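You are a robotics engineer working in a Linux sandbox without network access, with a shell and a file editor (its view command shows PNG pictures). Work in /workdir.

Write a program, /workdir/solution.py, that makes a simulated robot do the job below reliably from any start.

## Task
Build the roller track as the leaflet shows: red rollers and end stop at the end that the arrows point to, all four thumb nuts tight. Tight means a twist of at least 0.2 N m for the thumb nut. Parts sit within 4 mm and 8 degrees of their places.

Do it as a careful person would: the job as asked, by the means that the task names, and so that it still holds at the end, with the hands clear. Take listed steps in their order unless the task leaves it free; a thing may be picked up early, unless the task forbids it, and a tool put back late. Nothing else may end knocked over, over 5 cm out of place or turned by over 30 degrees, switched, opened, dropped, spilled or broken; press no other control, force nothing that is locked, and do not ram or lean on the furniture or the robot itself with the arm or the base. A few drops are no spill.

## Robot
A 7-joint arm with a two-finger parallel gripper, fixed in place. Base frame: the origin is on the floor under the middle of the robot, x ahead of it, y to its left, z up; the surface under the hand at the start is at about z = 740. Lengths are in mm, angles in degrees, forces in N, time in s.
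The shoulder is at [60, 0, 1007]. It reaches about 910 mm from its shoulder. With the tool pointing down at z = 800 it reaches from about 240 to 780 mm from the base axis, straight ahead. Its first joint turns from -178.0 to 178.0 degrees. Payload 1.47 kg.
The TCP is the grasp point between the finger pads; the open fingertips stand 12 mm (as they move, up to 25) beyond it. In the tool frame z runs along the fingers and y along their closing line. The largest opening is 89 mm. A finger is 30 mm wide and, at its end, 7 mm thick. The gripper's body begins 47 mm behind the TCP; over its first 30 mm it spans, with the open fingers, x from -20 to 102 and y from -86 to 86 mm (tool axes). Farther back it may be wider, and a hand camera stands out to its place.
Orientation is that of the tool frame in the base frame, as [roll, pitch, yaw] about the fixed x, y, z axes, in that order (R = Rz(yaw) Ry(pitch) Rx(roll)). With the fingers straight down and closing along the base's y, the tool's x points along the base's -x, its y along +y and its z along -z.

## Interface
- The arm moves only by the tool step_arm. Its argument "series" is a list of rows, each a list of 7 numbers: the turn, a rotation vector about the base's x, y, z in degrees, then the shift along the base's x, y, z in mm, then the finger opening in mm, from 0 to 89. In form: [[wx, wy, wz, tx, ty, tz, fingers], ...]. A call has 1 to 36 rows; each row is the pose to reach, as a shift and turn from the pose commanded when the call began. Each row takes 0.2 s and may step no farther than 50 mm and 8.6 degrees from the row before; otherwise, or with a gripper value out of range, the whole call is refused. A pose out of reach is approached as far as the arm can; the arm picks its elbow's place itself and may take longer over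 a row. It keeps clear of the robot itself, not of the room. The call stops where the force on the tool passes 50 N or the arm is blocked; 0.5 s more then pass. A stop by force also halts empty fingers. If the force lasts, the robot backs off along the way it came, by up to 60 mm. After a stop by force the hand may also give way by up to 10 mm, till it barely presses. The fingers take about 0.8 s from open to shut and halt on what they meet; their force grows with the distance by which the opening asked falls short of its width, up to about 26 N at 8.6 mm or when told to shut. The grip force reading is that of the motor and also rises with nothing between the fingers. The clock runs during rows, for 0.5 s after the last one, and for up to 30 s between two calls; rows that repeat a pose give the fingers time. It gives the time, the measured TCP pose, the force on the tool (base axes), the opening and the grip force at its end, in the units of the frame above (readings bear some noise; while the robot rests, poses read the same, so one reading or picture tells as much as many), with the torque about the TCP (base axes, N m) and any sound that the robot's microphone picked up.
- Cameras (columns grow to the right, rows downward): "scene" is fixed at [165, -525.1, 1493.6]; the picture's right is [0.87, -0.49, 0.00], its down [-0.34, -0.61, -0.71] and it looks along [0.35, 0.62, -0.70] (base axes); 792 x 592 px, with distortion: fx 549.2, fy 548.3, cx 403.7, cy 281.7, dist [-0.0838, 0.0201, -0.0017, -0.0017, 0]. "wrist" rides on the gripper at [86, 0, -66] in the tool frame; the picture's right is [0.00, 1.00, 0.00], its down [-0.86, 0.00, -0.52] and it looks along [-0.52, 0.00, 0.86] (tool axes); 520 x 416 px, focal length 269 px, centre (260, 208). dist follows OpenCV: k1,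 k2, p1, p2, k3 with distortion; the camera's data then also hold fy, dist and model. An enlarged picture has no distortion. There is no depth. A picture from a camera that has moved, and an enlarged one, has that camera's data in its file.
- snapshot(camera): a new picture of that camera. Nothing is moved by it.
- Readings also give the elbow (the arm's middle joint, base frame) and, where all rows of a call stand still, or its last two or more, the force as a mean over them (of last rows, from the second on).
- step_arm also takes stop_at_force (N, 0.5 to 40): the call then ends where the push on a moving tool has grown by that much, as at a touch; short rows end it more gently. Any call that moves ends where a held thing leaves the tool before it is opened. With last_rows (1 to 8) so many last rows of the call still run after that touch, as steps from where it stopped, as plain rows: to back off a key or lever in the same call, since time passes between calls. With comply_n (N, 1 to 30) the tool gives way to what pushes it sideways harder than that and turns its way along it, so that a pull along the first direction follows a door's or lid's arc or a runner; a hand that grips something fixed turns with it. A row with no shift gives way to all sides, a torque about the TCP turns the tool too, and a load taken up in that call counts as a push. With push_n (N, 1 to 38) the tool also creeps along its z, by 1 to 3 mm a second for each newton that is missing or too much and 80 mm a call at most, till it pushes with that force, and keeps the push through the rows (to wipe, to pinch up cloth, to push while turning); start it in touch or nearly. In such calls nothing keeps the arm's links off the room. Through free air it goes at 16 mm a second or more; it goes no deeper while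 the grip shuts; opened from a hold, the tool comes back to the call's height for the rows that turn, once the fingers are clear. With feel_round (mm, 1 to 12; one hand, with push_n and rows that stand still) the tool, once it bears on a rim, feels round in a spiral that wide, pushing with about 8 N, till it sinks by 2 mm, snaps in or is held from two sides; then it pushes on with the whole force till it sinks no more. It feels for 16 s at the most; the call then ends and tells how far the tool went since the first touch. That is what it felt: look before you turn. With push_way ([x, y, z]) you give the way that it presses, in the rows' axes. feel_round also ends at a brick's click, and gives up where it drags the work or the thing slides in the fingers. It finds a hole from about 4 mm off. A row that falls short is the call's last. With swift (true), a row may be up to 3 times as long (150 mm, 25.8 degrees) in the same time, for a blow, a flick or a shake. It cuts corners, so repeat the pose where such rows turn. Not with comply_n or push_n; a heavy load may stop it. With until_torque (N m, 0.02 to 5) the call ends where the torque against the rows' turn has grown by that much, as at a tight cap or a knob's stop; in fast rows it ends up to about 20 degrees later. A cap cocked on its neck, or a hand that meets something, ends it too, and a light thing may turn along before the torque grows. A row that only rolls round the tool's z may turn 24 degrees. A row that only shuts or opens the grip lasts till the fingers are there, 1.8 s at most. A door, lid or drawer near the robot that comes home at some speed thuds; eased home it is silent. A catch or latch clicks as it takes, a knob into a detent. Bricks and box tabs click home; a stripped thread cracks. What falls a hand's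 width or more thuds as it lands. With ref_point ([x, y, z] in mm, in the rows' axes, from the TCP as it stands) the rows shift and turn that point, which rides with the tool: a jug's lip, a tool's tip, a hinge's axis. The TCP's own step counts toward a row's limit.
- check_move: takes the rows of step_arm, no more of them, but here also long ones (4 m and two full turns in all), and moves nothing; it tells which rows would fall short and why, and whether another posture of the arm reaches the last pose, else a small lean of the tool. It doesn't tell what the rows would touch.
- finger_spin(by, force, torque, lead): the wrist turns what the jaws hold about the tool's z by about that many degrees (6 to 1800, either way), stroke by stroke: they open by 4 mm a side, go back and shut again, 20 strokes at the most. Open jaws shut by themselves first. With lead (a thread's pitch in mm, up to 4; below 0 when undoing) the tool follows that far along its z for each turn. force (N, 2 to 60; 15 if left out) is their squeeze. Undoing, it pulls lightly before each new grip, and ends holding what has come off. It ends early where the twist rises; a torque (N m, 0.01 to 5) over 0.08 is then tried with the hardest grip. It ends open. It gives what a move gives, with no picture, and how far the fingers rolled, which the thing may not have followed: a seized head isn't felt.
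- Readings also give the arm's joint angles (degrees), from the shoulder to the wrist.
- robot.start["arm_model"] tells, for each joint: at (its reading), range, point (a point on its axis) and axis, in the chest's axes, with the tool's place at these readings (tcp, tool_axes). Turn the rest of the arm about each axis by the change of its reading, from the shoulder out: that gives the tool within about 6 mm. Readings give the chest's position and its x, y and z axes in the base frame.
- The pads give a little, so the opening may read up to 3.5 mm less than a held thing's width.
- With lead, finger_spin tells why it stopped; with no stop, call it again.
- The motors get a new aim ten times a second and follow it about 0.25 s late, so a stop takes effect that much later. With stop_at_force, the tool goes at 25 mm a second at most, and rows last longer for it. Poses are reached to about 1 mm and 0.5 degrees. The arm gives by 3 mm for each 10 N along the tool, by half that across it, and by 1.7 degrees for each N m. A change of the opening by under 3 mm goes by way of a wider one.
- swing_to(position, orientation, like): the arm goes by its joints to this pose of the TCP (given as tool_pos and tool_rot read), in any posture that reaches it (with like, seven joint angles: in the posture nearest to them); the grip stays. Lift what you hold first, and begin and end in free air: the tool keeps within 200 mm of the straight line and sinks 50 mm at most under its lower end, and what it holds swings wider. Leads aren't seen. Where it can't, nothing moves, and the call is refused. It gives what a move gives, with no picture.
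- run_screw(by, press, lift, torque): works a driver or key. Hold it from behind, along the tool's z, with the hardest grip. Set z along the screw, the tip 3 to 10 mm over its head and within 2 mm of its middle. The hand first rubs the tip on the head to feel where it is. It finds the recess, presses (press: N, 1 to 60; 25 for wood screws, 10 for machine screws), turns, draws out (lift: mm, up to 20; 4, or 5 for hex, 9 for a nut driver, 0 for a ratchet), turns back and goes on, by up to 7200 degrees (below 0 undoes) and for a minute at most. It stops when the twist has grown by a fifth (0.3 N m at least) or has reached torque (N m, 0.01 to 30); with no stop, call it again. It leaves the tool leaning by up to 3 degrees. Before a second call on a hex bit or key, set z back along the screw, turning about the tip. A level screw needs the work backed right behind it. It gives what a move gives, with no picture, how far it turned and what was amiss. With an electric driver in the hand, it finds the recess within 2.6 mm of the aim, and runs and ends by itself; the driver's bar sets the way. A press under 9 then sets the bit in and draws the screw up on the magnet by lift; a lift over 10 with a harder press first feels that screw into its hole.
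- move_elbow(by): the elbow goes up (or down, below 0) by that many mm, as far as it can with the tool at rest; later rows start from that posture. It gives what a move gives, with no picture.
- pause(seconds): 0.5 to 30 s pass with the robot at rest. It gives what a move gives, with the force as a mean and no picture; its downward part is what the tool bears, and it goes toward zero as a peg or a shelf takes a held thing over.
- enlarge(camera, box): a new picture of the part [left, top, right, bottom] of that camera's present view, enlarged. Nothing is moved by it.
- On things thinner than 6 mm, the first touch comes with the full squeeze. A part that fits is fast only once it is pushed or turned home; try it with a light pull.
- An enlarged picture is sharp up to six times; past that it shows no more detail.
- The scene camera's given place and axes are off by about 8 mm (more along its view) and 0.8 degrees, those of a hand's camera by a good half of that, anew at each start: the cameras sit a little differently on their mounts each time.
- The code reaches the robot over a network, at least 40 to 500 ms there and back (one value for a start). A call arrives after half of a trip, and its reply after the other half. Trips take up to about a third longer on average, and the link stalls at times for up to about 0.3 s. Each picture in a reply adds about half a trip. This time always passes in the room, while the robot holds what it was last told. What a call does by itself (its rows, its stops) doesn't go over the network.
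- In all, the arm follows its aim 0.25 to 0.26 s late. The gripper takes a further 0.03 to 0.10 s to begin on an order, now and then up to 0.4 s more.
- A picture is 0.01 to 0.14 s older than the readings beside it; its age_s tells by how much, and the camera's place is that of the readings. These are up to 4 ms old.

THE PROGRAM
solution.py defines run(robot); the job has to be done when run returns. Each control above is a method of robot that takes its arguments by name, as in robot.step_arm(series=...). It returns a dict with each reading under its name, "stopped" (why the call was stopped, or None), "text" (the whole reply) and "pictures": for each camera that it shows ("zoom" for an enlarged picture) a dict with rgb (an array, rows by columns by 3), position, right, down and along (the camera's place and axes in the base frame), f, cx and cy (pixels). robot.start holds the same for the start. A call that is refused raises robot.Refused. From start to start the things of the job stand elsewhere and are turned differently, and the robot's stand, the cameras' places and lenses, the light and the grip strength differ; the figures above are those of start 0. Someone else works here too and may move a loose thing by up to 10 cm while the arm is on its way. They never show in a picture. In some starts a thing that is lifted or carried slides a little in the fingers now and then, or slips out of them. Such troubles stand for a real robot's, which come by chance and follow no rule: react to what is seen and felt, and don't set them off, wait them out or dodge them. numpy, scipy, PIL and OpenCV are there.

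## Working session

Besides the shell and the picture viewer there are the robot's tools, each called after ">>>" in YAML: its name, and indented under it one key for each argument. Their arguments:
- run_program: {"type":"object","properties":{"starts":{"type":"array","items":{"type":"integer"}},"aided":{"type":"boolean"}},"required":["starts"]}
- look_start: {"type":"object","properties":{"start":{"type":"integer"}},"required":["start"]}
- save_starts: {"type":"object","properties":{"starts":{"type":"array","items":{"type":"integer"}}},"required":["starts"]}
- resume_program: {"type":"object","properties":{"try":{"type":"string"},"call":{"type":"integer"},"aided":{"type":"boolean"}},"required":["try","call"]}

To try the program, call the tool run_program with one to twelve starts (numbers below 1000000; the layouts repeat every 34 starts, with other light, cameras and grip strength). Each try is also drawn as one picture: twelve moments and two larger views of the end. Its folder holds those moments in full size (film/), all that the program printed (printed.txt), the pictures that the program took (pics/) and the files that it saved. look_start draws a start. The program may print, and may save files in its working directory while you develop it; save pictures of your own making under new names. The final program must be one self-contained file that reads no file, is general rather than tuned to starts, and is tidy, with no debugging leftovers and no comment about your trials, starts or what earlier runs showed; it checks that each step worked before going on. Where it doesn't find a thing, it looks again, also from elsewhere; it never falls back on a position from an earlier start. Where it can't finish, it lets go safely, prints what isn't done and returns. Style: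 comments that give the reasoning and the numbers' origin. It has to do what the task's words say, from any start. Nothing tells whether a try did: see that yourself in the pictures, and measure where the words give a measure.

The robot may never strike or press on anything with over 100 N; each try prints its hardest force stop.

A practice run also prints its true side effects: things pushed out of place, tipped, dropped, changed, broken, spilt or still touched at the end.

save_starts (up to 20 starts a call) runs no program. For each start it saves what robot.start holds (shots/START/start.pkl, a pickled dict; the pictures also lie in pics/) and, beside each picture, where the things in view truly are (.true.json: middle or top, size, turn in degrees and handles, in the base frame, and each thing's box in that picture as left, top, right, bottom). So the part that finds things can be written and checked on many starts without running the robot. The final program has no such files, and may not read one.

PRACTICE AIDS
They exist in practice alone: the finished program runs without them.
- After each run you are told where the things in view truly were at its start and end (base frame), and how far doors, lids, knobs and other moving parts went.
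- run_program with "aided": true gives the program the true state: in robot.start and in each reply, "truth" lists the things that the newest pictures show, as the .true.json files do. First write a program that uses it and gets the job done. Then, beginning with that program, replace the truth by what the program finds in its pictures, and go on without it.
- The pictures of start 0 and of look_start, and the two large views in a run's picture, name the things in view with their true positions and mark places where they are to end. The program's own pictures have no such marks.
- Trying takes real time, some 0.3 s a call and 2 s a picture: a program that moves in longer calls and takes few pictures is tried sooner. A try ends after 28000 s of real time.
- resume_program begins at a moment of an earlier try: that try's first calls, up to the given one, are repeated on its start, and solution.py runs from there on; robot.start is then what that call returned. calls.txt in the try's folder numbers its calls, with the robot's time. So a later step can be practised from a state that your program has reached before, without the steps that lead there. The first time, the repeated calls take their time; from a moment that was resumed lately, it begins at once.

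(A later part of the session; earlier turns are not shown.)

```bash
cd /workdir && cat src/p6_job.py; cat dev/hooks.py dev/build.py solution.py dev/tr.sh dev/ev.py dev/pics.py dev/sheet.py dev/moves.py
```

```text
# For each part: the width between the pads, how high over its origin the fingertips go, and how far
# over its seat it first meets its stud, peg or notch.
WIDTH = {RAIL: 18, BAR: 18, PLAIN: 22, BRAKE: 22, NUT: 26, STOP: 24, BRIDGE: 28, SENSOR: 24}
TIP = {RAIL: 9, BAR: 4.5, PLAIN: -4.5, BRAKE: -4.5, NUT: 4, STOP: 3.5, BRIDGE: 36, SENSOR: 14}
ENTRY = {RAIL: 55, BAR: 25, PLAIN: 12, BRAKE: 12, NUT: 9, STOP: 11, BRIDGE: 11, SENSOR: 10}
STROKE, THREAD_PITCH, TIGHT = 140, 1.25, 0.2


def grasps(shape):
    """Tool poses in the part's frame with their costs: upright and in the middle is best."""
    offsets = (0, -12, 12, -25, 25) if shape in (RAIL, BAR) else (0,) if shape in ROUND else (0, -10, 10)
    yaws = range(0, 360, 15) if shape in ROUND else (0, 180)
    rolls = (0, *range(-40, 0, 5), *range(5, 41, 5)) if shape in ROLLERS else (0,)
    pitches = (0,) if shape is NUT else (0, -4, 4, -8, 8, -14, 14, -20, 20)
    for offset, yaw, roll, pitch in itertools.product(offsets, yaws, rolls, pitches):
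        tip = TIP[shape] + 12 * abs(np.sin(np.radians(pitch))) * (shape not in ROLLERS) + abs(roll) / 30
        lean = flat(offset, 0, 0, yaw) @ frame(turn=(roll, 0, 0)) @ frame((0, 0, tip), (0, pitch, 0))
        yield abs(offset) / 4 + abs(roll) / 3 + abs(pitch), lean @ DOWN @ frame((0, 0, -fingertip(WIDTH[shape])))


def in_hand(shape, pose):
    """A part's pose in the tool's frame, with the turn that a round part doesn't show taken out."""
    axes = pose[:3, :3].copy()
    if shape in ROLLERS:
        axes[:, 1] = np.cross((0, 0, -1), axes[:, 0])
        axes[:, 2] = np.cross(axes[:, 0], axes[:, 1])
    elif shape in ROUND:
        axes[:, 1] = np.cross(axes[:, 2], (1, 0, 0))
        axes[:, 0] = np.cross(axes[:, 1], axes[:, 2])
    pose = pose.copy()
    pose[1, 3] = 0
    pose[:3, :3] = axes / np.linalg.norm(axes, axis=0)
    return pose


class Job(Bench):
    def seatings(self, held, seat):
        """The seat, turned in each way that the part fits it and the hand can bring it; roomiest first."""
        ways = []
        for yaw in range(0, 360, 15) if held.shape in ROUND else (0, 180):
            turned = seat @ flat(0, 0, 0, yaw)
            tool = self.base @ turned @ inv(held.pose)
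            if all(self.arm.kinematics.posture(raised(tool, up), 34) is not None for up in (0, ENTRY[held.shape] + 6)):
                room = self.room(tool, WIDTH[held.shape] + 5, enough=3)
                # A nut starts with the wrist wound back, so that one stroke takes it onto the thread.
                wanted = -STROKE if held.shape is NUT else self.arm.twist(self.arm.aim)
                if room > 0.5:
                    ways.append((abs(self.arm.twist(tool) - wanted) / 200 - room, turned))
        return [turned for _, turned in sorted(ways, key=lambda way: way[0])]

    def plan_grasp(self, part, seat):
        """The cheapest grasp that is in reach and clear of the neighbours, here and at the seat."""
        shape, best = part.shape, None
        turn = lambda grasp: abs(self.arm.twist(part.pose @ grasp) - self.arm.twist(self.arm.aim)) / 200
        for cost, grasp in sorted(((cost + turn(grasp), grasp) for cost, grasp in grasps(shape)), key=lambda g: g[0]):
            if best and cost >= best[0]:
                break
            tool = part.pose @ grasp
            if any(self.arm.kinematics.posture(raised(tool, up), 36) is None for up in (0, 30)):
                continue
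            # The gap left between the fingers and the part counts as room, too.
            room, opening = max((min(spare / 2, self.room(tool, WIDTH[shape] + spare, but=part, enough=6) + 0.5), WIDTH[shape] + spare)
                                for spare in (12, 8, 5))
            cost += 4 * (4 - min(room, 4))
            if room > 1 and (not best or cost < best[0]) and self.seatings(Part(shape, in_hand(shape, inv(grasp))), seat):
                best = cost, grasp, opening
        if not best:
            raise Trouble(f"no grasp on the {shape.name}")
        log("grasp", best[0], best[2], best[1][:3, 3], turn_of(best[1] @ DOWN))  #dbg
        return best[1:]

    def check(self, part, slack):
        """Measures a loose part anew from where the hand is."""
        views, others = self.look(), self.things(part)
        pose = self.settle(views, part.shape, part.pose, others, slack)
        edges, colour, seen = judge(views, part.shape, pose, others)
        log("check", part.shape.name, edges, colour, seen, "moved", (inv(part.pose) @ pose)[:3, 3], turn_of(inv(part.pose) @ pose), "err", error(part.shape, pose))  #dbg
        keep(views, [(part.shape, pose)])  #dbg
        if edges < 0.35 or edges + 0.5 * colour < 0.75:
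            raise Trouble(f"the {part.shape.name} is not where it was")
        part.pose = pose

    def pick(self, part, seat):
        arm, shape = self.arm, part.shape
        grasp, _ = self.plan_grasp(part, seat)
        self.travel(part.pose @ grasp)
        self.check(part, 1.0)
        grasp, arm.opening = self.plan_grasp(part, seat)
        tool = part.pose @ grasp
        back = frame((0, 0, -(shape.high[2] - TIP[shape]) - 6))
        if not arm.move(tool @ back, 20, stop_at_force=6):
            raise Trouble("stopped over the part")
        self.check(part, 0.3)
        tool = part.pose @ grasp
        if not arm.move(tool, 5, stop_at_force=6):
            raise Trouble("the fingers met something")
        arm.fingers(0)
        if not -4 < arm.width - WIDTH[shape] < 1.5:
            raise Trouble(f"missed the {shape.name}")
        arm.opening = 0
        self.loose.remove(part)
        self.held = Part(shape, in_hand(shape, inv(arm.pose) @ part.pose))
        self.origin = arm.aim
        if not arm.move(raised(arm.aim, 16), 8):
            raise Trouble("stopped on the way up")

    def holding(self):
        return abs(self.arm.width - WIDTH[self.held.shape]) < 4.5

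    def measure(self, slack):
        """Measures the held part and the track in one picture, so that the camera's errors cancel."""
        views, held = self.look(), self.held
        tool, shape = views[0].tool, held.shape
        pose = tool @ held.pose
        if not self.holding():
            raise Trouble(f"the {shape.name} has slipped out")
        small = shape in ROUND
        freedom = np.array([1.5, 0.5, 0.3 if small else 1, 0.3 * (shape not in ROLLERS + ROUND), 2, 0.7 * (not small)])
        reaches = (1.5, 1, 0.7, 0.5)
        fits = [refine(views, shape, pose, freedom * (1, 1, 1, 1, not small, 1), reaches=reaches)]
        for spans in ((4, 0, 3, 0, 2, 0), (12, 0, 10, 0, 8, 0))[:1 + slack]:
            fits.append(refine(views, shape, search(views, shape, pose, spans, step=1), freedom, reaches=reaches))
        scores = [edge_score(views, shape, fit) - 0.05 * (i > 0) for i, fit in enumerate(fits)]
        pose = fits[int(np.argmax(scores))]
        base = self.fit_track(views, [(shape, pose)])
        log("measure", judge(views, shape, pose), "slid", (inv(tool @ held.pose) @ pose)[:3, 3], turn_of(inv(tool @ held.pose) @ pose), "base", edge_score(views, self.track(), base, [(shape, pose)]), (inv(self.base) @ base)[:3, 3], turn_of(inv(self.base) @ base)[2], "err", error(shape, pose))  #dbg
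        keep(views, [(shape, pose)] + [(s, base @ p) for s, p in self.track()])  #dbg
        held.pose = inv(tool) @ pose
        return tool, base

    def offer(self, seat):
        """Brings the held part just over its seat; returns the tool's pose for it seated."""
        arm, held = self.arm, self.held
        seat = next(iter(self.seatings(held, seat)), None)
        if seat is None:
            raise Trouble(f"the {held.shape.name} can't be seated as it is held")
        self.travel(self.base @ seat @ inv(held.pose))
        for slack in (1, 0, 0, 0):
            tool, base = self.measure(slack)
            self.base = flat(*base[:2, 3], self.base[2, 3], yaw_of(base))
            seated = base @ seat @ inv(held.pose)
            hover = raised(seated, ENTRY[held.shape] + 4)
            distance, angle = gap(arm.aim, hover)
            if not arm.move(hover, 10, stop_at_force=5):
                raise Trouble("met something over the seat")
            if distance < 1.5 and angle < 0.6:
                break
        return seat, seated

    def lower(self, seated, entry):
        """Lowers the part till it bears; tells how far over its seat it stopped."""
        depths = np.r_[2:11:2, np.arange(15, entry, 5), np.arange(max(12, entry), entry + 9, 2)]
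        self.arm.rows([(0, 0, 0, 0, 0, -depth) for depth in depths], stop_at_force=5)
        short = self.arm.pose[2, 3] - seated[2, 3]
        log("lower", short, self.arm.reading["force"], self.arm.reading["moment"], (inv(seated) @ self.arm.pose)[:3, 3])  #dbg
        return short

    def sweep(self):
        """The range of the wrist's roll, about its present one, in which the hand clears everything."""
        arm, ends = self.arm, []
        now = arm.twist(arm.aim)
        for way in (-1, 1):
            end = now
            while way * end < STROKE - 5 and self.room(arm.aim @ flat(0, 0, 0, end + 10 * way - now), 34, enough=5) >= 5:
                end += 10 * way
            ends.append(end)
        return ends

    def start_thread(self):
        """Turns the nut onto its stud under a light push, and tries it with a light pull."""
        arm = self.arm
        axis = flat(*(arm.aim @ self.held.pose)[:3, 3])
        by = min(self.sweep()[1] - arm.twist(arm.aim), 170)
        arm.move(raised(arm.aim, -0.8))
        arm.move(axis @ flat(0, 0, -THREAD_PITCH * by / 360, -by) @ inv(axis) @ arm.aim, until_torque=0.2)
        level = arm.pose[2, 3]
        caught = not arm.move(raised(arm.aim, 8), 0.7, stop_at_force=4)
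        log("thread", by, caught, arm.pose[2, 3] - level)  #dbg
        return caught

    def tighten(self, seat):
        arm = self.arm
        stud = (self.base @ seat)[:2, 3]
        first, last = self.sweep()
        level = arm.aim[2, 3]
        bottom = self.base[2, 3] + BAR_TOP + TIP[NUT] + fingertip(WIDTH[NUT])

        def regrip(centred):
            if not centred:
                arm.fingers(34)
                arm.move(flat(*stud, max(level, bottom), yaw_of(arm.aim)) @ DOWN)
            arm.regrip(first - arm.twist(arm.aim), arm.aim[2, 3] - max(level, bottom), 34)
            if abs(arm.width - WIDTH[NUT]) > 3:
                raise Trouble("the nut is gone")

        turned = 0
        while turned < 3300:
            regrip(turned > 0)
            free = arm.roll(last - first, until_torque=0.15)
            turned += arm.twist(arm.aim) - first
            level -= THREAD_PITCH * (arm.twist(arm.aim) - first) / 360
            if not free:
                break
        log("run down", turned, first, last, level - bottom)  #dbg
        for wanted in (0.27, 0.27, 0.24, 0.24, 0.22, 0.22):
            regrip(False)
            arm.roll(min(90, last - first - 40), 5)
            log("held twist", arm.reading["moment"])  #dbg
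            arm.regrip(0, 0, 34)
            felt = not arm.roll(45, 1.5, until_torque=float(np.clip(wanted - arm.reading["moment"][2], 0.1, 0.5)))
            log("twist", wanted, felt, arm.reading["moment"], arm.reading["grasp_force"])  #dbg
            if felt:
                return
        raise Trouble("the nut is not tight")

    def put(self, seat):
        arm, shape = self.arm, self.held.shape
        for _ in range(4):
            turned, seated = self.offer(seat)
            short = self.lower(seated, ENTRY[shape])
            if self.start_thread() if shape is NUT else short < 2.5:
                break
            if not self.holding():
                raise Trouble(f"the {shape.name} has slipped out")
            if shape is not NUT:
                arm.move(raised(arm.aim, ENTRY[shape] + 5 - short), 8)
        else:
            raise Trouble(f"the {shape.name} does not go in")
        self.held = None
        if shape is NUT and not DEV.get("quick"):
            self.tighten(turned)
        elif shape is NUT:  #dbg
            turned = raised(turned, 6)  #dbg
        arm.fingers(WIDTH[shape] + (8 if shape in ROUND else 5))
        arm.move(raised(arm.aim, 45), 15)
        views = self.look()
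        base = refine(views, self.track(), self.base, (2, 2, 0.5, 0, 0, 0.8), [(shape, self.base @ turned)], reaches=(3, 2, 1.5, 1, 0.7))
        log("base crept", (inv(self.base) @ base)[:3, 3], yaw_of(inv(self.base) @ base), edge_score(views, self.track(), base, [(shape, base @ turned)]), error(BASE, base))  #dbg
        self.base = flat(*base[:2, 3], self.base[2, 3], yaw_of(base))
        pose = refine(views, shape, base @ turned, (2, 2, 1, 0, 0.5, 1 * (shape not in ROUND)), self.things())
        log("seated", judge(views, shape, pose, self.things()), (inv(base @ turned) @ pose)[:3, 3], turn_of(inv(base @ turned) @ pose), "err", error(shape, pose))  #dbg
        keep(views, [(shape, pose)] + [(s, base @ p) for s, p in self.track()])  #dbg
        self.mounted.append(Part(shape, inv(base) @ pose, turned))

    def seats(self, shape):
        """The free seats for a kind of part, in the base's frame."""
        sides = sorted((-STUD_Y, STUD_Y), key=lambda y: -np.linalg.norm(apply(self.base, (0, y, 0))[:2]))
        if shape in (RAIL, BAR):
            seats = [flat(0, y, PLATE_TOP if shape is RAIL else RAIL_TOP) for y in sides]
        elif shape in ROLLERS:
            seats = [flat((i - 3.5) * NOTCH_PITCH, 0, AXLE_HEIGHT, 90) for i in (range(6) if shape is PLAIN else (7, 6))]
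        elif shape is NUT:
            seats = [flat(x, y, BAR_TOP) for y in sides for x in (-STUD_X, STUD_X)]
        elif shape is SENSOR:
            seats = [flat(*apply(part.pose, (0, 0, 40))) for part in self.mounted if part.shape is BRIDGE]
        else:
            way = 1 if shape is STOP else -1
            a, b = (apply(bar.pose, (way * np.sign(bar.pose[0, 0]) * PEG_X, 0, 0))[:2] for bar in self.mounted if bar.shape is BAR)
            log("pegs", a, b, np.linalg.norm(a - b))  #dbg
            seats = [flat(*(a + b) / 2, BAR_TOP, np.degrees(np.arctan2(*(a - b)[::-1])))]
        return [seat for seat in seats if all(gap(seat, part.seat)[0] > 8 for part in self.mounted)]

    def recover(self):
        arm = self.arm
        if self.held and self.holding():
            held = self.held
            self.measure(1)
            tool = self.origin
            self.travel(tool)
            arm.move(raised(tool, -6), 5, stop_at_force=4)
        self.held = None
        arm.fingers(int(min(89, arm.width + 8)))
        arm.move(raised(arm.aim, max(0, TABLE + 120 - self.lowest(arm.aim))), 15)
        arm.fingers(89)
        self.look()  #dbg
        self.survey()

    def mount(self, shapes):
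        """Mounts the nearest loose part of these kinds."""
        for _ in range(4):
            try:
                parts = [part for part in self.loose if part.shape in shapes and self.seats(part.shape)]
                if not parts:
                    raise Trouble("no part found")
                part = min(parts, key=lambda part: np.linalg.norm(part.pose[:2, 3]))
                seat = self.seats(part.shape)[0]
                log("=====", len(self.mounted), part.shape.name, DEV["n"]); save_state(self)  #dbg
                self.pick(part, seat)
                self.put(seat)
                return True
            except Trouble as trouble:
                log("TROUBLE", trouble); save_state(self)  #dbg
                self.look()  #dbg
                self.recover()
        return False

    def build(self):
        for shapes in ((RAIL,), ROLLERS, (BAR,), (NUT,), (BRIDGE,), (SENSOR,), (STOP,)):
            while any(self.seats(shape) for shape in shapes):
                if not self.mount(shapes):
                    return
        self.inspect()
# ---- development hooks
import pickle, time, os
np.set_printoptions(precision=2, suppress=True, linewidth=250)
DEV = dict(file=None, truth=[], n=0, pics=0, t=0, kept=0)
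def _fmt(a):
    if isinstance(a, (float, np.floating)): return '%.2f' % a
    if isinstance(a, tuple): return '(' + ' '.join(map(_fmt, a)) + ')'
    return str(a)
def log(*a):
    s = ' '.join(map(_fmt, a))
    if DEV['file'] is None: print(s)
    else: DEV['file'].write(s + '\n'); DEV['file'].flush()
def error(shape, pose):
    name = {'red roller': 'brake roller'}.get(shape.name, shape.name)
    c = apply(pose, (shape.low + shape.high) / 2)
    ts = [t for t in DEV['truth'] if t['name'] == name]
    if not ts: return np.full(4, np.nan)
    t = min(ts, key=lambda t: np.linalg.norm(c - t['centre']))
    return np.r_[c - t['centre'], (yaw_of(pose) - t['yaw'] + 45) % 90 - 45].round(1)
def keep(views, things):
    if DEV['file'] is None: return
    v = views[-1]; im = cv2.resize(v.rgb.clip(0, 255).astype('u1'), None, fx=1.5, fy=1.5, interpolation=cv2.INTER_CUBIC)
    for i, (sh, pose) in enumerate(things):
        t = Trace(v, sh, pose, things[:i] + things[i + 1:])
        if len(t.points):
            for q in v.project(apply(pose, t.points)): cv2.circle(im, tuple(np.int32(((q + .5) * 1.5 - .5) * 8)), 5, (255, 0, 255) if i == 0 else (0, 255, 0), -1, cv2.LINE_AA, 3)
    cv2.putText(im, str(DEV['n']), (5, 20), 0, .6, (255, 0, 0), 2)
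    cv2.imwrite('fit/%04d.jpg' % DEV['n'], im[..., ::-1])
PLAINKEYS = ('t','tool_pos','tool_rot','force','mean force','moment','grip_width','grasp_force','joint angles','elbow','chest position','chest axes',"joints allow a turn about the tool's z of")
class Recorder:
    def __init__(s, robot):
        s.r = robot; s.start = robot.start; s.Refused = robot.Refused
        DEV['file'] = open('dev.log', 'w'); DEV['truth'] = robot.start.get('truth', []); os.makedirs('fit', exist_ok=True)
        s.f = open('calls.pkl', 'wb'); pickle.dump(('start', {}, robot.start), s.f)
    def __getattr__(s, name):
        def call(**k):
            r = getattr(s.r, name)(**k); DEV['n'] += 1
            pickle.dump((name, k, r), s.f); s.f.flush()
            if r.get('truth'): DEV['truth'] = r['truth']
            if 'tool_pos' in r:
                extra = [l[:28] if l.startswith('stopped in row') and 'as much as was asked' in l else l for l in r['text'].split('\n') if l.split(':')[0] not in PLAINKEYS and not l.startswith('truth')]
                last = np.round(k['series'][-1], 1).tolist() if 'series' in k else ''
                log('   #%d' % DEV['n'], name[:5], last, 't', r['t'], r['tool_pos'], r['tool_rot'], 'F', r['force'], 'g', r['grip_width'], r['grasp_force'], *extra)
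            return r
        return call
SHAPES = [BASE, RAIL, BAR, NUT, PLAIN, BRAKE, SENSOR, STOP, BRIDGE, LEAFLET, SPOOLS]
class _P(pickle.Pickler):
    def persistent_id(s, o):
        if isinstance(o, Shape): return o.name
        if isinstance(o, Recorder): return 'robot'
def save_state(job, extra=None):
    with open('state_%04d.pkl' % DEV['n'], 'wb') as f: _P(f).dump((job.__dict__, extra))
def load_state(path, robot):
    class U(pickle.Unpickler):
        def persistent_load(s, pid): return robot if pid == 'robot' else [x for x in SHAPES if x.name == pid][0]
    d, extra = U(open(path, 'rb')).load(); job = Job.__new__(Job); job.__dict__.update(d)
    DEV['n'] = int(path[-8:-4])
    return job, extra
def calls(folder):
    out = []
    with open(folder + '/calls.pkl', 'rb') as f:
        while True:
            try: out.append(pickle.load(f))
            except Exception: return out
import glob,sys
src='\n\n'.join(open(f).read().rstrip()+'\n' for f in sorted(glob.glob('/workdir/src/p*.py')))
open('/workdir/dev/core.py','w').write(src+'\n\n'+open('/workdir/dev/hooks.py').read())
import sys
sys.path.insert(0, '/workdir/dev')
from core import *
import traceback
def run(robot):
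    job = Job(Recorder(robot))
    try:
        job.first_look()
        job.build()
    except Exception as e:
        log(traceback.format_exc()); print('failed', e)
for d in /workdir/runs/$1_start*; do echo "--- ${d##*start}"; awk '/^=====/{p=$0} /^TROUBLE/{c[p]++; print substr(p,7) " -> " substr($0,9)} /left the tool|sound/{print "      " $1, $2, "t", $(index($0,"swing")?4:11), substr($0, index($0," g "), 90)} /Error/{print}' $d/dev.log | cut -c1-160 | head -${2:-9}; done
import sys,re
run,a,b=sys.argv[1],int(sys.argv[2]),int(sys.argv[3])
n=0
for l in open('/workdir/runs/%s/dev.log'%run):
    m=re.match(r'   #(\d+)',l)
    if m: n=int(m.group(1))
    if a<=n<=b and ('cand' not in l or '-c' in sys.argv): print(l.rstrip().replace('; the commanded pose is now the measured one','').replace(', ',' ')[:230])
import sys; sys.path.insert(0,'/workdir/dev')
from core import *
# usage: pics.py out run:n run:n ...
ims=[]; cache={}
for a in sys.argv[1:]:
    run,n=a.split(':')
    if run not in cache: cache={run:calls('/workdir/runs/'+run)}
    c=cache[run]; n=int(n)
    while not c[n][2].get('pictures'): n+=1
    p=list(c[n][2]['pictures'].values())[-1]
    im=cv2.resize(np.array(p['rgb']),(520,416)); cv2.putText(im,'%s:%d'%(run,n),(5,18),0,.55,(255,0,0),2); ims.append(im)
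w=min(3,len(ims))
while len(ims)%w: ims.append(np.zeros_like(ims[0]))
cv2.imwrite('/tmp/z.png',np.vstack([np.hstack(ims[i:i+w]) for i in range(0,len(ims),w)])[...,::-1])
import sys,glob,cv2,numpy as np
d=sys.argv[1]; ns=list(map(int,sys.argv[2:]))
fs=sorted(glob.glob(d+'/fit/*.jpg'))
if len(ns)==2 and ns[1]<0: fs=[f for f in fs if int(f[-8:-4])>=ns[0]][:-ns[1]]
elif ns: fs=[f for f in fs if int(f[-8:-4]) in ns]
ims=[cv2.imread(f) for f in fs[:12]]
cols=3 if len(ims)>4 else 2
if len(ims)>6: ims=[cv2.resize(i,(500,400),interpolation=cv2.INTER_AREA) for i in ims]; cols=4
elif len(ims)>4: ims=[cv2.resize(i,(650,520),interpolation=cv2.INTER_AREA) for i in ims]
while len(ims)%cols: ims.append(ims[0]*0)
cv2.imwrite('/tmp/z.png',np.vstack([np.hstack(ims[i:i+cols]) for i in range(0,len(ims),cols)]))
import sys; sys.path.insert(0,'/workdir/dev')
from core import *
# grasp force dips and in-hand slides over a batch
import glob,re
for run in sorted(glob.glob('/workdir/runs/%s_start*'%sys.argv[1])):
    n=0; part=''
    for l in open(run+'/dev.log'):
        m=re.match(r'   #(\d+)',l)
        if m:
            n=int(m.group(1))
            g=re.search(r' g (\S+) (\S+)',l); w,f=float(g.group(1)),float(g.group(2))
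            if ', 0.0] t' in l and w>5 and f<17: print(run[14:],n,part,'weak grip',w,f)
        if l.startswith('====='): part=l[6:].strip()
        if l.startswith('measure'):
            v=re.findall(r'\[([^\]]*)\]',l); s=np.array(v[0].split(),float); t=np.array(v[1].split(),float)
            if np.abs(s).max()>2.5 or np.abs(t).max()>2.5: print(run[14:],n,part,l.strip()[:170])
        if l.startswith('check'):
            v=re.findall(r'\[([^\]]*)\]',l); s=np.array(v[0].split(),float); t=np.array(v[1].split(),float)
            if np.abs(s).max()>3.5 or np.abs(t).max()>3: print(run[14:],n,part,l.strip()[:170])
```

```bash
cd /workdir && cat /tmp/t20.py; ls runs | tail -40; nproc; free -g; df -h . | tail -1
```

```text
import sys; sys.path.insert(0,'/workdir/dev')
from core import *
import core, glob, re
class Replay:
    def __init__(s,c,n): s.c=c; s.n=n
    def __getattr__(s,name):
        def call(**k):
            s.n+=1; assert s.c[s.n][0]==name,(s.n,name,s.c[s.n][0]); r=s.c[s.n][2]
            if r.get('truth'): DEV['truth']=r['truth']
            return r
        return call
core.log=lambda *a:None
DATA=[]
for run in sorted(glob.glob('runs/012_start*')):
    c=calls(run)
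    for l in open(run+'/dev.log'):
        m=re.match(r'===== \d+ (tray sensor) (\d+)',l)
        if not m: continue
        n=int(m.group(2)); rob=Replay(c,n); job,_=load_state(run+'/state_%04d.pkl'%n,rob)
        shape=SENSOR if 'sensor' in l else NUT
        part=min((p for p in job.loose if p.shape is shape),key=lambda p:np.linalg.norm(p.pose[:2,3])); seat=job.seats(shape)[0]
        try:
            job.pick(part,seat); job.travel(job.base@job.seatings(job.held,seat)[0]@inv(job.held.pose)); views=job.look()
        except Exception as e: print(run,n,'skip',repr(e)[:50]); continue
        tool=views[0].tool; h=job.held.pose.copy(); h[1,3]=0; p0=tool@h
        p1=refine(views,shape,p0,(1.5,.7,.1,0,0,0),reaches=(1.5,1,.7,.5))
        p2=refine(views,shape,p0,(1.5,.7,1.5,.3,2,0),reaches=(1.5,1,.7,.5))
        print(run[14:],shape.name[:5],'w',job.arm.width,'held',job.held.pose[:3,3],'fix',(inv(p0)@p1)[:3,3],'%.2f'%edge_score(views,shape,p1),'free',(inv(p0)@p2)[:3,3],'%.2f'%edge_score(views,shape,p2), *( (error(shape,p0)[:3],error(shape,p1)[:3]) if shape is SENSOR else ()))
004_start0
005_start1
005_start12
005_start18
005_start3
005_start6
005_start9
006_start0
007_start0
008_start0
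009_start0
010_start0
011_start0
011_start1
011_start12
011_start3
012_start1
012_start10
012_start11
012_start13
012_start14
012_start2
012_start4
012_start5
012_start6
012_start7
012_start8
012_start9
013_start34
013_start36
013_start37
013_start38
013_start41
013_start44
013_start47
013_start49
013_start50
013_start51
013_start52
013_start53
2
               total        used        free      shared  buff/cache   available
Mem:               3           0           2           0           0           3
Swap:              0           0           0
/dev/vda        252G  5.0G   77G   7% /
```

View /workdir/start0/pics/000_scene.png

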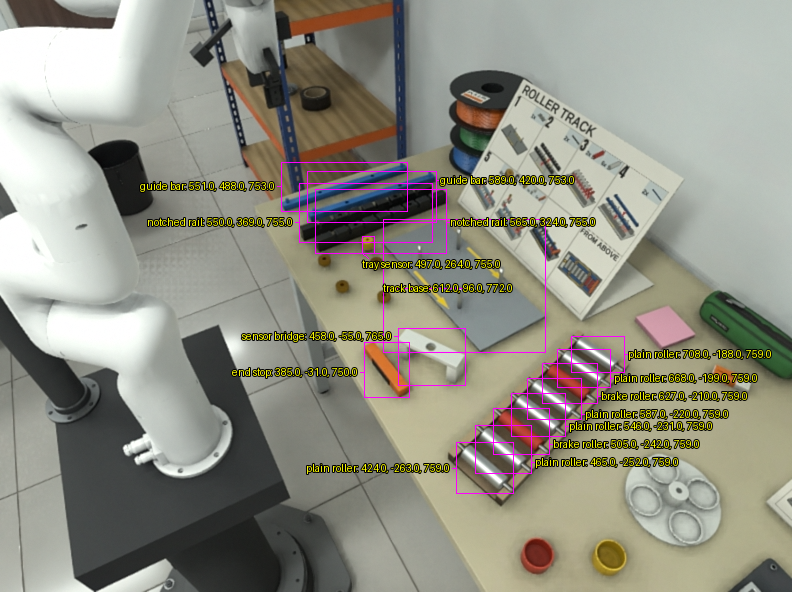

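```bash
cd /workdir && python3 - <<'E'
import re,glob,numpy as np,collections
good=collections.defaultdict(list); bad=collections.defaultdict(list)
for run in sorted(glob.glob('runs/01[23]_start*')):
    for l in open(run+'/dev.log'):
        if l.startswith('stock'): break
        m=re.match(r'  cand (.*?) \[(.*?)\] (\S+) (\S+) \[(.*?)\]',l)
        if m:
            p=np.array(m.group(2).split(),float); e=np.array(m.group(5).split(),float)
            (good if np.hypot(e[0],e[1])<6 else bad)[m.group(1)].append((float(m.group(3)),float(m.group(4)),run[5:],p.round().tolist()))
for k in good:
    g=np.array([x[:2] for x in good[k]])
    print(k,len(g),'edges pct',np.percentile(g[:,0],[0,5,50]).round(2),'colour',np.percentile(g[:,1],[0,5,50]).round(2))
    for b in sorted(bad[k],key=lambda b:-(b[0]+.3*b[1]))[:4]: print('      false',b)
E
grep -h '^check' runs/01[23]_start*/dev.log | awk '{print $2,$3,$4,$5}' | sort -k1,2 -k3,3n | awk '{k=$1 $2; c[k]++; if(c[k]<=7) print}' | column -c 200
```

```text
notched rail 48 edges pct [0.68 0.69 0.75] colour [0.89 0.91 0.98]
      false (0.72, 0.99, '012_start4', [154.0, 54.0, 740.0])
      false (0.63, 0.99, '012_start1', [153.0, 30.0, 740.0])
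      false (0.36, 1.0, '012_start6', [175.0, 36.0, 740.0])
      false (0.32, 1.0, '012_start13', [175.0, 39.0, 740.0])
guide bar 48 edges pct [0.79 0.8  0.84] colour [0.99 1.   1.  ]
      false (0.41, 0.5, '013_start50', [598.0, 256.0, 740.0])
      false (0.26, 0.57, '013_start37', [429.0, 520.0, 740.0])
      false (0.19, 0.7, '012_start7', [808.0, 365.0, 740.0])
      false (0.26, 0.4, '012_start2', [892.0, 250.0, 740.0])
red roller 70 edges pct [0.25 0.28 0.38] colour [0.92 0.96 1.  ]
      false (0.35, 1.0, '012_start1', [584.0, -311.0, 751.0])
      false (0.35, 1.0, '012_start1', [711.0, -299.0, 751.0])
      false (0.39, 0.83, '012_start9', [384.0, -592.0, 751.0])
      false (0.34, 0.94, '012_start4', [449.0, -546.0, 751.0])
plain roller 206 edges pct [0.21 0.27 0.4 ] colour [0.88 0.97 1.  ]
      false (0.4, 1.0, '012_start2', [709.0, -281.0, 751.0])
      false (0.36, 1.0, '012_start2', [751.0, -290.0, 751.0])
      false (0.34, 1.0, '012_start13', [757.0, -242.0, 751.0])
      false (0.34, 1.0, '012_start14', [228.0, 82.0, 759.0])
end stop 24 edges pct [0.7  0.71 0.76] colour [0.54 0.59 0.98]
      false (0.48, 0.94, '013_start51', [883.0, -514.0, 740.0])
      false (0.43, 1.0, '012_start8', [888.0, -364.0, 740.0])
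      false (0.43, 1.0, '013_start52', [882.0, -419.0, 740.0])
      false (0.46, 0.84, '012_start5', [884.0, -515.0, 740.0])
sensor bridge 24 edges pct [0.62 0.66 0.71] colour [1. 1. 1.]
      false (0.28, 0.91, '012_start5', [249.0, 95.0, 740.0])
      false (0.24, 1.0, '013_start37', [423.0, 657.0, 740.0])
      false (0.24, 0.99, '013_start53', [725.0, 194.0, 740.0])
      false (0.26, 0.92, '013_start36', [247.0, 99.0, 740.0])
tray sensor 24 edges pct [0.53 0.61 0.68] colour [0.75 0.84 0.96]
      false (0.83, 1.0, '013_start53', [427.0, 211.0, 740.0])
      false (0.76, 1.0, '013_start36', [436.0, 123.0, 740.0])
      false (0.72, 1.0, '013_start53', [337.0, 196.0, 740.0])
      false (0.63, 0.78, '013_start47', [471.0, 140.0, 740.0])bash: column: command not found
```

```bash
cd /workdir && python3 - <<'E'
import re,glob,numpy as np,collections
S=collections.defaultdict(list)
for run in sorted(glob.glob('runs/01[23]_start*')):
    part=None
    for l in open(run+'/dev.log'):
        if l.startswith('====='): part=' '.join(l.split()[2:4])
        if l.startswith('lower'): short=float(l.split()[1]); S[part,'short'].append(short)
        if l.startswith('base crept'):
            m=re.match(r'base crept \[(.*?)\] (\S+) (\S+)',l); S[part,'track'].append(float(m.group(3)))
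        m=re.match(r'seated \((\S+) (\S+) (\S+)\) \[(.*?)\] \[(.*?)\]',l)
        if m:
            d=np.array(m.group(4).split(),float)
            S[part,'edge'].append(float(m.group(1))); S[part,'col'].append(float(m.group(2))); S[part,'xy'].append(np.hypot(*d[:2])); S[part,'z'].append(d[2])
for k in sorted(S): print(k,len(S[k]),np.percentile(S[k],[0,3,10,50,90,97,100]).round(2))
E
grep -h '^inspect' runs/013_start34/dev.log | cut -c1-150
```

```text
('end stop', 'col') 14 [0.48 0.5  0.57 0.85 1.   1.   1.  ]
('end stop', 'edge') 14 [0.86 0.87 0.88 0.88 0.9  0.91 0.91]
('end stop', 'short') 27 [-0.75 -0.61 -0.55  0.73  8.67  9.44 10.85]
('end stop', 'track') 8 [0.79 0.79 0.79 0.81 0.82 0.82 0.82]
('end stop', 'xy') 14 [0.02 0.09 0.22 0.49 1.15 1.2  1.21]
('end stop', 'z') 14 [-0.32 -0.23 -0.1   0.1   0.27  0.35  0.39]
('guide bar', 'col') 45 [0.92 0.98 0.99 1.   1.   1.   1.  ]
('guide bar', 'edge') 45 [0.15 0.79 0.83 0.87 0.9  0.91 0.91]
('guide bar', 'short') 60 [-0.92 -0.4   0.13  0.82 18.75 24.33 25.62]
('guide bar', 'track') 24 [0.63 0.64 0.64 0.7  0.77 0.78 0.78]
('guide bar', 'xy') 45 [0.07 0.17 0.2  0.6  1.3  1.48 1.85]
('guide bar', 'z') 45 [-0.38 -0.24 -0.14  0.1   0.41  0.46  0.54]
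('notched rail', 'col') 46 [0.95 0.95 0.96 1.   1.   1.   1.  ]
('notched rail', 'edge') 46 [0.64 0.66 0.68 0.71 0.76 0.78 0.8 ]
('notched rail', 'short') 59 [-0.55 -0.4  -0.36  0.16 30.04 46.7  54.06]
('notched rail', 'track') 24 [0.69 0.71 0.72 0.74 0.78 0.79 0.79]
('notched rail', 'xy') 46 [0.17 0.25 0.29 0.65 0.95 1.06 1.16]
('notched rail', 'z') 46 [-0.81 -0.74 -0.64 -0.19  0.11  0.32  0.86]
('plain roller', 'col') 138 [0.97 1.   1.   1.   1.   1.   1.  ]
('plain roller', 'edge') 138 [0.58 0.67 0.68 0.72 0.76 0.77 0.8 ]
('plain roller', 'short') 138 [-1.13 -0.82 -0.64 -0.11  0.32  0.52  0.69]
('plain roller', 'track') 72 [0.63 0.65 0.68 0.72 0.75 0.76 0.77]
('plain roller', 'xy') 138 [0.05 0.18 0.38 1.02 1.57 1.84 2.1 ]
('plain roller', 'z') 138 [-0.57 -0.17  0.04  0.3   0.6   0.77  0.8 ]
('red roller', 'col') 46 [1. 1. 1. 1. 1. 1. 1.]
('red roller', 'edge') 46 [0.63 0.65 0.71 0.77 0.8  0.81 0.82]
('red roller', 'short') 47 [-0.78 -0.57 -0.39 -0.09  0.46  0.88  9.09]
('red roller', 'track') 24 [0.67 0.68 0.69 0.72 0.76 0.77 0.78]
('red roller', 'xy') 46 [0.08 0.14 0.43 0.79 1.33 1.4  1.74]
('red roller', 'z') 46 [-0.77 -0.34 -0.01  0.34  0.66  0.72  0.9 ]
('sensor bridge', 'col') 16 [0.12 0.19 0.38 0.77 0.96 1.   1.  ]
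('sensor bridge', 'edge') 16 [0.73 0.73 0.74 0.78 0.81 0.82 0.83]
('sensor bridge', 'short') 26 [-0.5  -0.46 -0.32  0.56  8.26  9.79  9.88]
('sensor bridge', 'track') 10 [0.75 0.76 0.8  0.82 0.84 0.85 0.85]
('sensor bridge', 'xy') 16 [0.07 0.13 0.22 0.71 1.2  1.39 1.41]
('sensor bridge', 'z') 16 [-0.67 -0.61 -0.52  0.01  0.18  0.44  0.62]
('thumb nut', 'col') 72 [0.61 1.   1.   1.   1.   1.   1.  ]
('thumb nut', 'edge') 72 [0.74 0.76 0.77 0.82 0.86 0.87 0.9 ]
('thumb nut', 'short') 85 [4.94 5.52 6.19 7.4  8.13 8.59 8.94]
('thumb nut', 'track') 46 [0.62 0.66 0.67 0.75 0.82 0.83 0.83]
('thumb nut', 'xy') 72 [0.06 0.14 0.23 0.6  1.12 1.17 1.42]
('thumb nut', 'z') 72 [-0.21 -0.16 -0.1   0.11  0.26  0.32  0.33]
('tray sensor', 'col') 15 [0.61 0.61 0.7  0.83 0.87 0.89 0.89]
('tray sensor', 'edge') 15 [0.69 0.7  0.72 0.76 0.83 0.85 0.86]
('tray sensor', 'short') 47 [-2.01 -1.88 -1.49  7.33  8.01  8.07  8.45]
('tray sensor', 'track') 9 [0.6  0.62 0.68 0.79 0.82 0.83 0.84]
('tray sensor', 'xy') 15 [0.49 0.6  0.76 1.2  1.45 1.6  1.7 ]
('tray sensor', 'z') 15 [-0.69 -0.66 -0.6  -0.37 -0.24 -0.22 -0.21]
inspect notched rail 0.00 0.00 [0.08 0.76 0.24] [0.   0.03 0.11] [ 0.6 -0.1  0.6  0.5]
inspect notched rail 0.82 0.00 [0.01 0.45 0.09] [0.   0.08 0.03] [0.4 0.  0.5 0.4]
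inspect plain roller 0.70 0.91 [ 0.3  -0.84 -0.54] [-0.    0.06 -0.03] [ 1.1 -0.4 -0.1  0.4]
inspect plain roller 0.64 0.95 [-0.1   0.36 -0.37] [0.   0.21 0.19] [ 0.7 -0.9  0.1  0.6]
inspect red roller 0.65 1.00 [ 0.81 -0.14 -0.17] [-0.   -0.34  0.06] [ 0.8 -0.7  0.3  0.5]
inspect plain roller 0.64 0.98 [ 0.18  0.09 -0.58] [-0.   -0.19  0.19] [ 0.8 -0.2 -0.1  0.6]
inspect plain roller 0.68 0.98 [ 0.05 -0.66 -0.44] [-0.   -0.21  0.19] [ 0.5 -0.1  0.   0.6]
inspect red roller 0.66 1.00 [0.16 0.32 0.27] [ 0.   -0.28  0.02] [ 0.8 -0.1  0.7  0.4]
inspect plain roller 0.63 1.00 [ 0.65 -0.53 -0.19] [-0.   -0.22  0.05] [ 0.1 -0.6  0.3  0.4]
inspect plain roller 0.65 0.99 [0.45 0.28 0.01] [ 0.   -0.21  0.08] [ 0.3 -0.4  0.5  0.5]
inspect guide bar 0.83 0.99 [ 0.15 -0.08  0.79] [-0.   -0.27 -0.05] [-0.2 -0.1  1.3  0.4]
inspect guide bar 0.83 1.00 [ 0.57  0.11 -0.28] [ 0.   -0.17 -0.04] [ 0.1 -0.5  0.2  0.4]
inspect thumb nut 0.81 1.00 [ 0.01 -0.43 -0.08] [ 0.  0. -0.] [nan nan nan nan]
inspect thumb nut 0.82 1.00 [-0.02 -0.17 -0.18] [-0.    0.03  0.  ] [nan nan nan nan]
inspect thumb nut 0.83 1.00 [ 0.06 -0.19 -0.34] [ 0. -0.  0.] [nan nan nan nan]
inspect thumb nut 0.81 1.00 [ 0.02 -0.02 -0.27] [ 0. -0. -0.] [nan nan nan nan]
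inspect sensor bridge 0.50 0.43 [ 0.1  -0.08  0.03] [0.   0.16 0.06] [ 0.7 -0.6  0.3 -0.3]
inspect tray sensor 0.77 0.89 [ 0.27 -0.22 -0.78] [-0.    0.01 -0.  ] [ 0.6 -0.9  0.3 23.4]
inspect end stop 0.87 0.99 [ 0.72  0.4  -0.2 ] [-0.   -0.26  0.18] [ 0.8  0.1  0.1 -0.2]
```

```bash
cd /workdir && for r in 013_start49 013_start53 013_start36; do echo $r; awk '/^stock/{print; exit} /cand (thumb|tray)/{print}' runs/$r/dev.log | cut -c1-420; done; grep -h '^check' runs/01[23]_start*/dev.log | awk '{print $2,$3,$4,$5}' | sort -k1,2 -k3,3n | awk '{k=$1 $2; c[k]++; if(c[k]<=12) s[k]=s[k] " " $3"/"$4} END{for(k in s) print k, s[k]}'; python3 -c "
import json;d=json.load(open('shots/0/pics/'+[f for f in __import__('os').listdir('shots/0/pics') if 'true' in f][0]));print(str(d)[:900])"
```

```text
013_start49
  cand tray sensor [536.09 100.38 739.97] 0.66 0.94 [ -0.9  -1.6  -0.3 -27. ]
  cand tray sensor [404.81 -24.92 739.91] 0.41 0.87 [-132.2 -126.9   -0.4  -27. ]
  cand tray sensor [ 502.95 -590.09  740.  ] 0.33 1.00 [ -34.1 -692.1   -0.3  -27. ]
  cand tray sensor [454.99  21.66 739.89] 0.48 0.98 [-82.  -80.3  -0.4 -27. ]
  cand tray sensor [517.06  -3.92 739.83] 0.37 0.91 [ -19.9 -105.9   -0.5  -27. ]
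  cand thumb nut [517.21  -4.33 740.  ] 0.73 1.00 [nan nan nan nan]
  cand thumb nut [453.57  22.18 739.98] 0.77 1.00 [nan nan nan nan]
  cand thumb nut [402.03 -25.92 740.12] 0.79 1.00 [nan nan nan nan]
  cand thumb nut [380.13  62.08 739.98] 0.81 1.00 [nan nan nan nan]
  cand thumb nut [537.01 102.25 740.24] 0.43 1.00 [nan nan nan nan]
  cand thumb nut [ 491.85 -167.6   739.99] 0.18 1.00 [nan nan nan nan]
  cand thumb nut [ 584.04 -600.66  740.  ] 0.21 0.72 [nan nan nan nan]
  cand thumb nut [ 639.64 -594.53  740.02] 0.79 1.00 [nan nan nan nan]
stock [('guide bar', [-1.0, -1.0]), ('guide bar', [-2.0, -1.0]), ('thumb nut', [nan, nan]), ('thumb nut', [nan, nan]), ('thumb nut', [nan, nan]), ('thumb nut', [nan, nan]), ('end stop', [-1.0, -1.0]), ('notched rail', [0.0, -0.0]), ('notched rail', [-0.0, -1.0]), ('sensor bridge', [-1.0, -2.0]), ('tray sensor', [-1.0, -2.0]), ('plain roller', [1.0, -1.0]), ('red roller', [1.0, -1.0]), ('plain roller', [1.0, 1.0]), ('
013_start53
  cand tray sensor [337.39 195.7  740.01] 0.72 1.00 [-341.6  239.7   -0.3   16. ]
  cand tray sensor [678.6  -43.79 740.17] 0.72 0.93 [-0.4  0.2 -0.1 16. ]
  cand tray sensor [426.88 211.16 740.  ] 0.83 1.00 [-252.1  255.2   -0.3   16. ]
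  cand tray sensor [363.12 100.56 739.99] 0.49 0.97 [-315.9  144.6   -0.3   16. ]
  cand tray sensor [ 440.44 -498.8   740.01] 0.35 0.72 [-238.6 -454.8   -0.3   16. ]
  cand thumb nut [424.31 207.87 739.98] 0.89 1.00 [nan nan nan nan]
  cand thumb nut [390.8  156.99 740.06] 0.84 1.00 [nan nan nan nan]
  cand thumb nut [358.62 103.49 740.13] 0.78 1.00 [nan nan nan nan]
  cand thumb nut [332.07 191.82 739.98] 0.85 1.00 [nan nan nan nan]
  cand thumb nut [681.73 -36.59 740.13] 0.37 0.74 [nan nan nan nan]
  cand thumb nut [ 531.35 -494.42  739.99] 0.20 0.67 [nan nan nan nan]
  cand thumb nut [ 586.63 -490.62  740.01] 0.84 1.00 [nan nan nan nan]
  cand thumb nut [ 740.72 -156.13  740.02] 0.15 0.58 [nan nan nan nan]
stock [('thumb nut', [nan, nan]), ('guide bar', [-0.0, -1.0]), ('guide bar', [-0.0, -1.0]), ('thumb nut', [nan, nan]), ('thumb nut', [nan, nan]), ('thumb nut', [nan, nan]), ('notched rail', [-1.0, -1.0]), ('notched rail', [-1.0, -1.0]), ('end stop', [0.0, -1.0]), ('sensor bridge', [-0.0, -0.0]), ('tray sensor', [-0.0, 0.0]), ('plain roller', [1.0, 0.0]), ('plain roller', [1.0, -0.0]), ('plain roller', [-0.0, -1.0]), 
013_start36
  cand tray sensor [493.4    8.6  740.37] 0.66 0.94 [ 0.4  0.6  0.1 -1. ]
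  cand tray sensor [439.44 282.6  740.03] 0.53 1.00 [-53.6 274.6  -0.3  -1. ]
  cand tray sensor [436.42 123.22 739.94] 0.76 1.00 [-56.6 115.2  -0.4  -1. ]
  cand tray sensor [546.34 160.95 739.92] 0.57 0.89 [ 53.3 152.9  -0.4  -1. ]
  cand tray sensor [541.7   55.77 740.23] 0.52 0.96 [48.7 47.8 -0.1 -1. ]
  cand thumb nut [546.55 164.03 740.19] 0.81 1.00 [nan nan nan nan]
  cand thumb nut [434.62 126.94 740.09] 0.81 1.00 [nan nan nan nan]
  cand thumb nut [542.47  57.61 740.36] 0.76 1.00 [nan nan nan nan]
  cand thumb nut [437.54 282.28 740.36] 0.75 1.00 [nan nan nan nan]
  cand thumb nut [219.87 -73.28 739.99] 0.11 1.00 [nan nan nan nan]
  cand thumb nut [491.86  10.04 740.28] 0.37 1.00 [nan nan nan nan]
  cand thumb nut [350.66 466.15 740.  ] 0.13 0.94 [nan nan nan nan]
  cand thumb nut [ 631.39 -500.19  740.01] 0.22 0.61 [nan nan nan nan]
stock [('guide bar', [1.0, 0.0]), ('guide bar', [1.0, 2.0]), ('thumb nut', [nan, nan]), ('thumb nut', [nan, nan]), ('end stop', [0.0, 1.0]), ('thumb nut', [nan, nan]), ('thumb nut', [nan, nan]), ('notched rail', [1.0, 1.0]), ('notched rail', [-0.0, 1.0]), ('sensor bridge', [-0.0, 1.0]), ('tray sensor', [0.0, 1.0]), ('plain roller', [0.0, 1.0]), ('plain roller', [0.0, 0.0]), ('red roller', [0.0, 0.0]), ('plain roller'
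sensorbridge  0.67/0.94 0.68/0.83 0.69/0.62 0.70/0.60 0.70/0.60 0.70/0.65 0.70/0.88 0.70/0.92 0.72/0.50 0.72/0.83 0.72/0.88 0.73/0.94
notchedrail  0.34/0.87 0.69/0.97 0.69/0.98 0.71/0.98 0.71/0.98 0.72/0.98 0.73/0.97 0.73/0.98 0.75/0.97 0.75/0.98 0.75/0.98 0.75/0.98
guidebar  0.12/0.00 0.36/1.00 0.36/1.00 0.36/1.00 0.44/1.00 0.44/1.00 0.44/1.00 0.86/1.00 0.86/1.00 0.86/1.00 0.87/1.00 0.87/1.00
endstop  0.83/0.90 0.84/0.97 0.84/0.98 0.85/0.97 0.85/0.98 0.85/1.00 0.85/1.00 0.86/0.76 0.86/0.97 0.86/0.98 0.86/0.98 0.87/0.76
traysensor  0.68/0.61 0.68/0.89 0.69/0.89 0.69/0.89 0.69/0.89 0.70/0.83 0.70/0.83 0.71/0.89 0.71/0.89 0.72/0.56 0.72/0.67 0.72/0.89
thumbnut  0.35/0.72 0.47/0.78 0.55/1.00 0.61/1.00 0.72/0.56 0.72/1.00 0.72/1.00 0.72/1.00 0.72/1.00 0.73/1.00 0.73/1.00 0.73/1.00
redroller  0.11/0.54 0.52/1.00 0.52/1.00 0.52/1.00 0.53/1.00 0.53/1.00 0.53/1.00 0.54/1.00 0.54/1.00 0.55/1.00 0.55/1.00 0.55/1.00
plainroller  0.32/0.85 0.32/0.92 0.41/1.00 0.41/1.00 0.41/1.00 0.43/1.00 0.44/1.00 0.44/1.00 0.44/1.00 0.45/1.00 0.45/1.00 0.45/1.00
{'time_s': 0.0, 'things': [{'name': 'track base', 'centre': [612.0, 96.0, 772.0], 'size': [340.0, 150.0, 65.0], 'yaw': -87.0, 'tilt': 0, 'foot_top_z': [740.0, 805.0], 'box': [2, 206, 206, 287]}, {'name': 'notched rail', 'centre': [565.0, 324.0, 755.0], 'size': [320.0, 18.0, 30.0], 'yaw': 2.0, 'tilt': 0, 'foot_top_z': [740.0, 770.0], 'box': [212, 134, 242, 295]}, {'name': 'guide bar', 'centre': [589.0, 420.0, 753.0], 'size': [320.0, 18.0, 27.0], 'yaw': -1.0, 'tilt': 0, 'foot_top_z': [740.0, 767.0], 'box': [274, 150, 297, 300]}, {'name': 'notched rail', 'centre': [550.0, 369.0, 755.0], 'size': [320.0, 18.0, 30.0], 'yaw': 0.0, 'tilt': 0, 'foot_top_z': [740.0, 770.0], 'box': [248, 124, 261, 291]}, {'name': 'guide bar', 'centre': [551.0, 488.0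, 753.0], 'size': [320.0, 18.0, 27.0], 'yaw': -1.0, 'tilt': 0, 'foot_top_z': [740.0, 767.0], 'box': [308, 124, 345, 287]}, {'name': 'plain roller', 'cen
```

```bash
cd /workdir && grep -n -E '^(check thumb|=====.*thumb|TROUBLE)' runs/013_start53/dev.log runs/013_start49/dev.log | cut -c1-130 | tail -22; python3 dev/pics.py 013_start53:2 013_start53:4 013_start53:6
```

```text
runs/013_start53/dev.log:568:===== 15 thumb nut 378
runs/013_start53/dev.log:569:TROUBLE no grasp on the thumb nut
runs/013_start53/dev.log:602:===== 15 thumb nut 387
runs/013_start53/dev.log:603:TROUBLE no grasp on the thumb nut
runs/013_start53/dev.log:636:===== 15 thumb nut 396
runs/013_start53/dev.log:637:TROUBLE no grasp on the thumb nut
runs/013_start49/dev.log:367:===== 12 thumb nut 235
runs/013_start49/dev.log:371:check thumb nut 0.80 1.00 1.00 moved [1.1  2.51 0.04] [0. 0. 0.] err [nan nan nan nan]
runs/013_start49/dev.log:374:check thumb nut 0.78 1.00 1.00 moved [-0.09 -0.07  0.05] [-0.  0.  0.] err [nan nan nan nan]
runs/013_start49/dev.log:422:===== 13 thumb nut 279
runs/013_start49/dev.log:426:check thumb nut 0.78 1.00 1.00 moved [-0.28  2.19  0.02] [-0.  0. -0.] err [nan nan nan nan]
runs/013_start49/dev.log:429:check thumb nut 0.74 1.00 1.00 moved [-0.01  0.07  0.03] [-0.  0. -0.] err [nan nan nan nan]
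runs/013_start49/dev.log:477:===== 14 thumb nut 323
runs/013_start49/dev.log:481:check thumb nut 0.81 1.00 1.00 moved [-0.26  2.07 -0.01] [-0.  0.  0.] err [nan nan nan nan]
runs/013_start49/dev.log:484:check thumb nut 0.81 1.00 1.00 moved [-0.1  -0.17  0.02] [-0. -0.  0.] err [nan nan nan nan]
runs/013_start49/dev.log:532:===== 15 thumb nut 367
runs/013_start49/dev.log:533:TROUBLE no grasp on the thumb nut
runs/013_start49/dev.log:568:===== 15 thumb nut 378
runs/013_start49/dev.log:569:TROUBLE no grasp on the thumb nut
runs/013_start49/dev.log:602:===== 15 thumb nut 387
runs/013_start49/dev.log:606:check thumb nut 0.83 1.00 1.00 moved [-0.75  1.57 -0.  ] [-0.  0.  0.] err [nan nan nan nan]
runs/013_start49/dev.log:609:check thumb nut 0.82 1.00 1.00 moved [-0.22  0.2   0.01] [-0. -0.  0.] err [nan nan nan nan]
```

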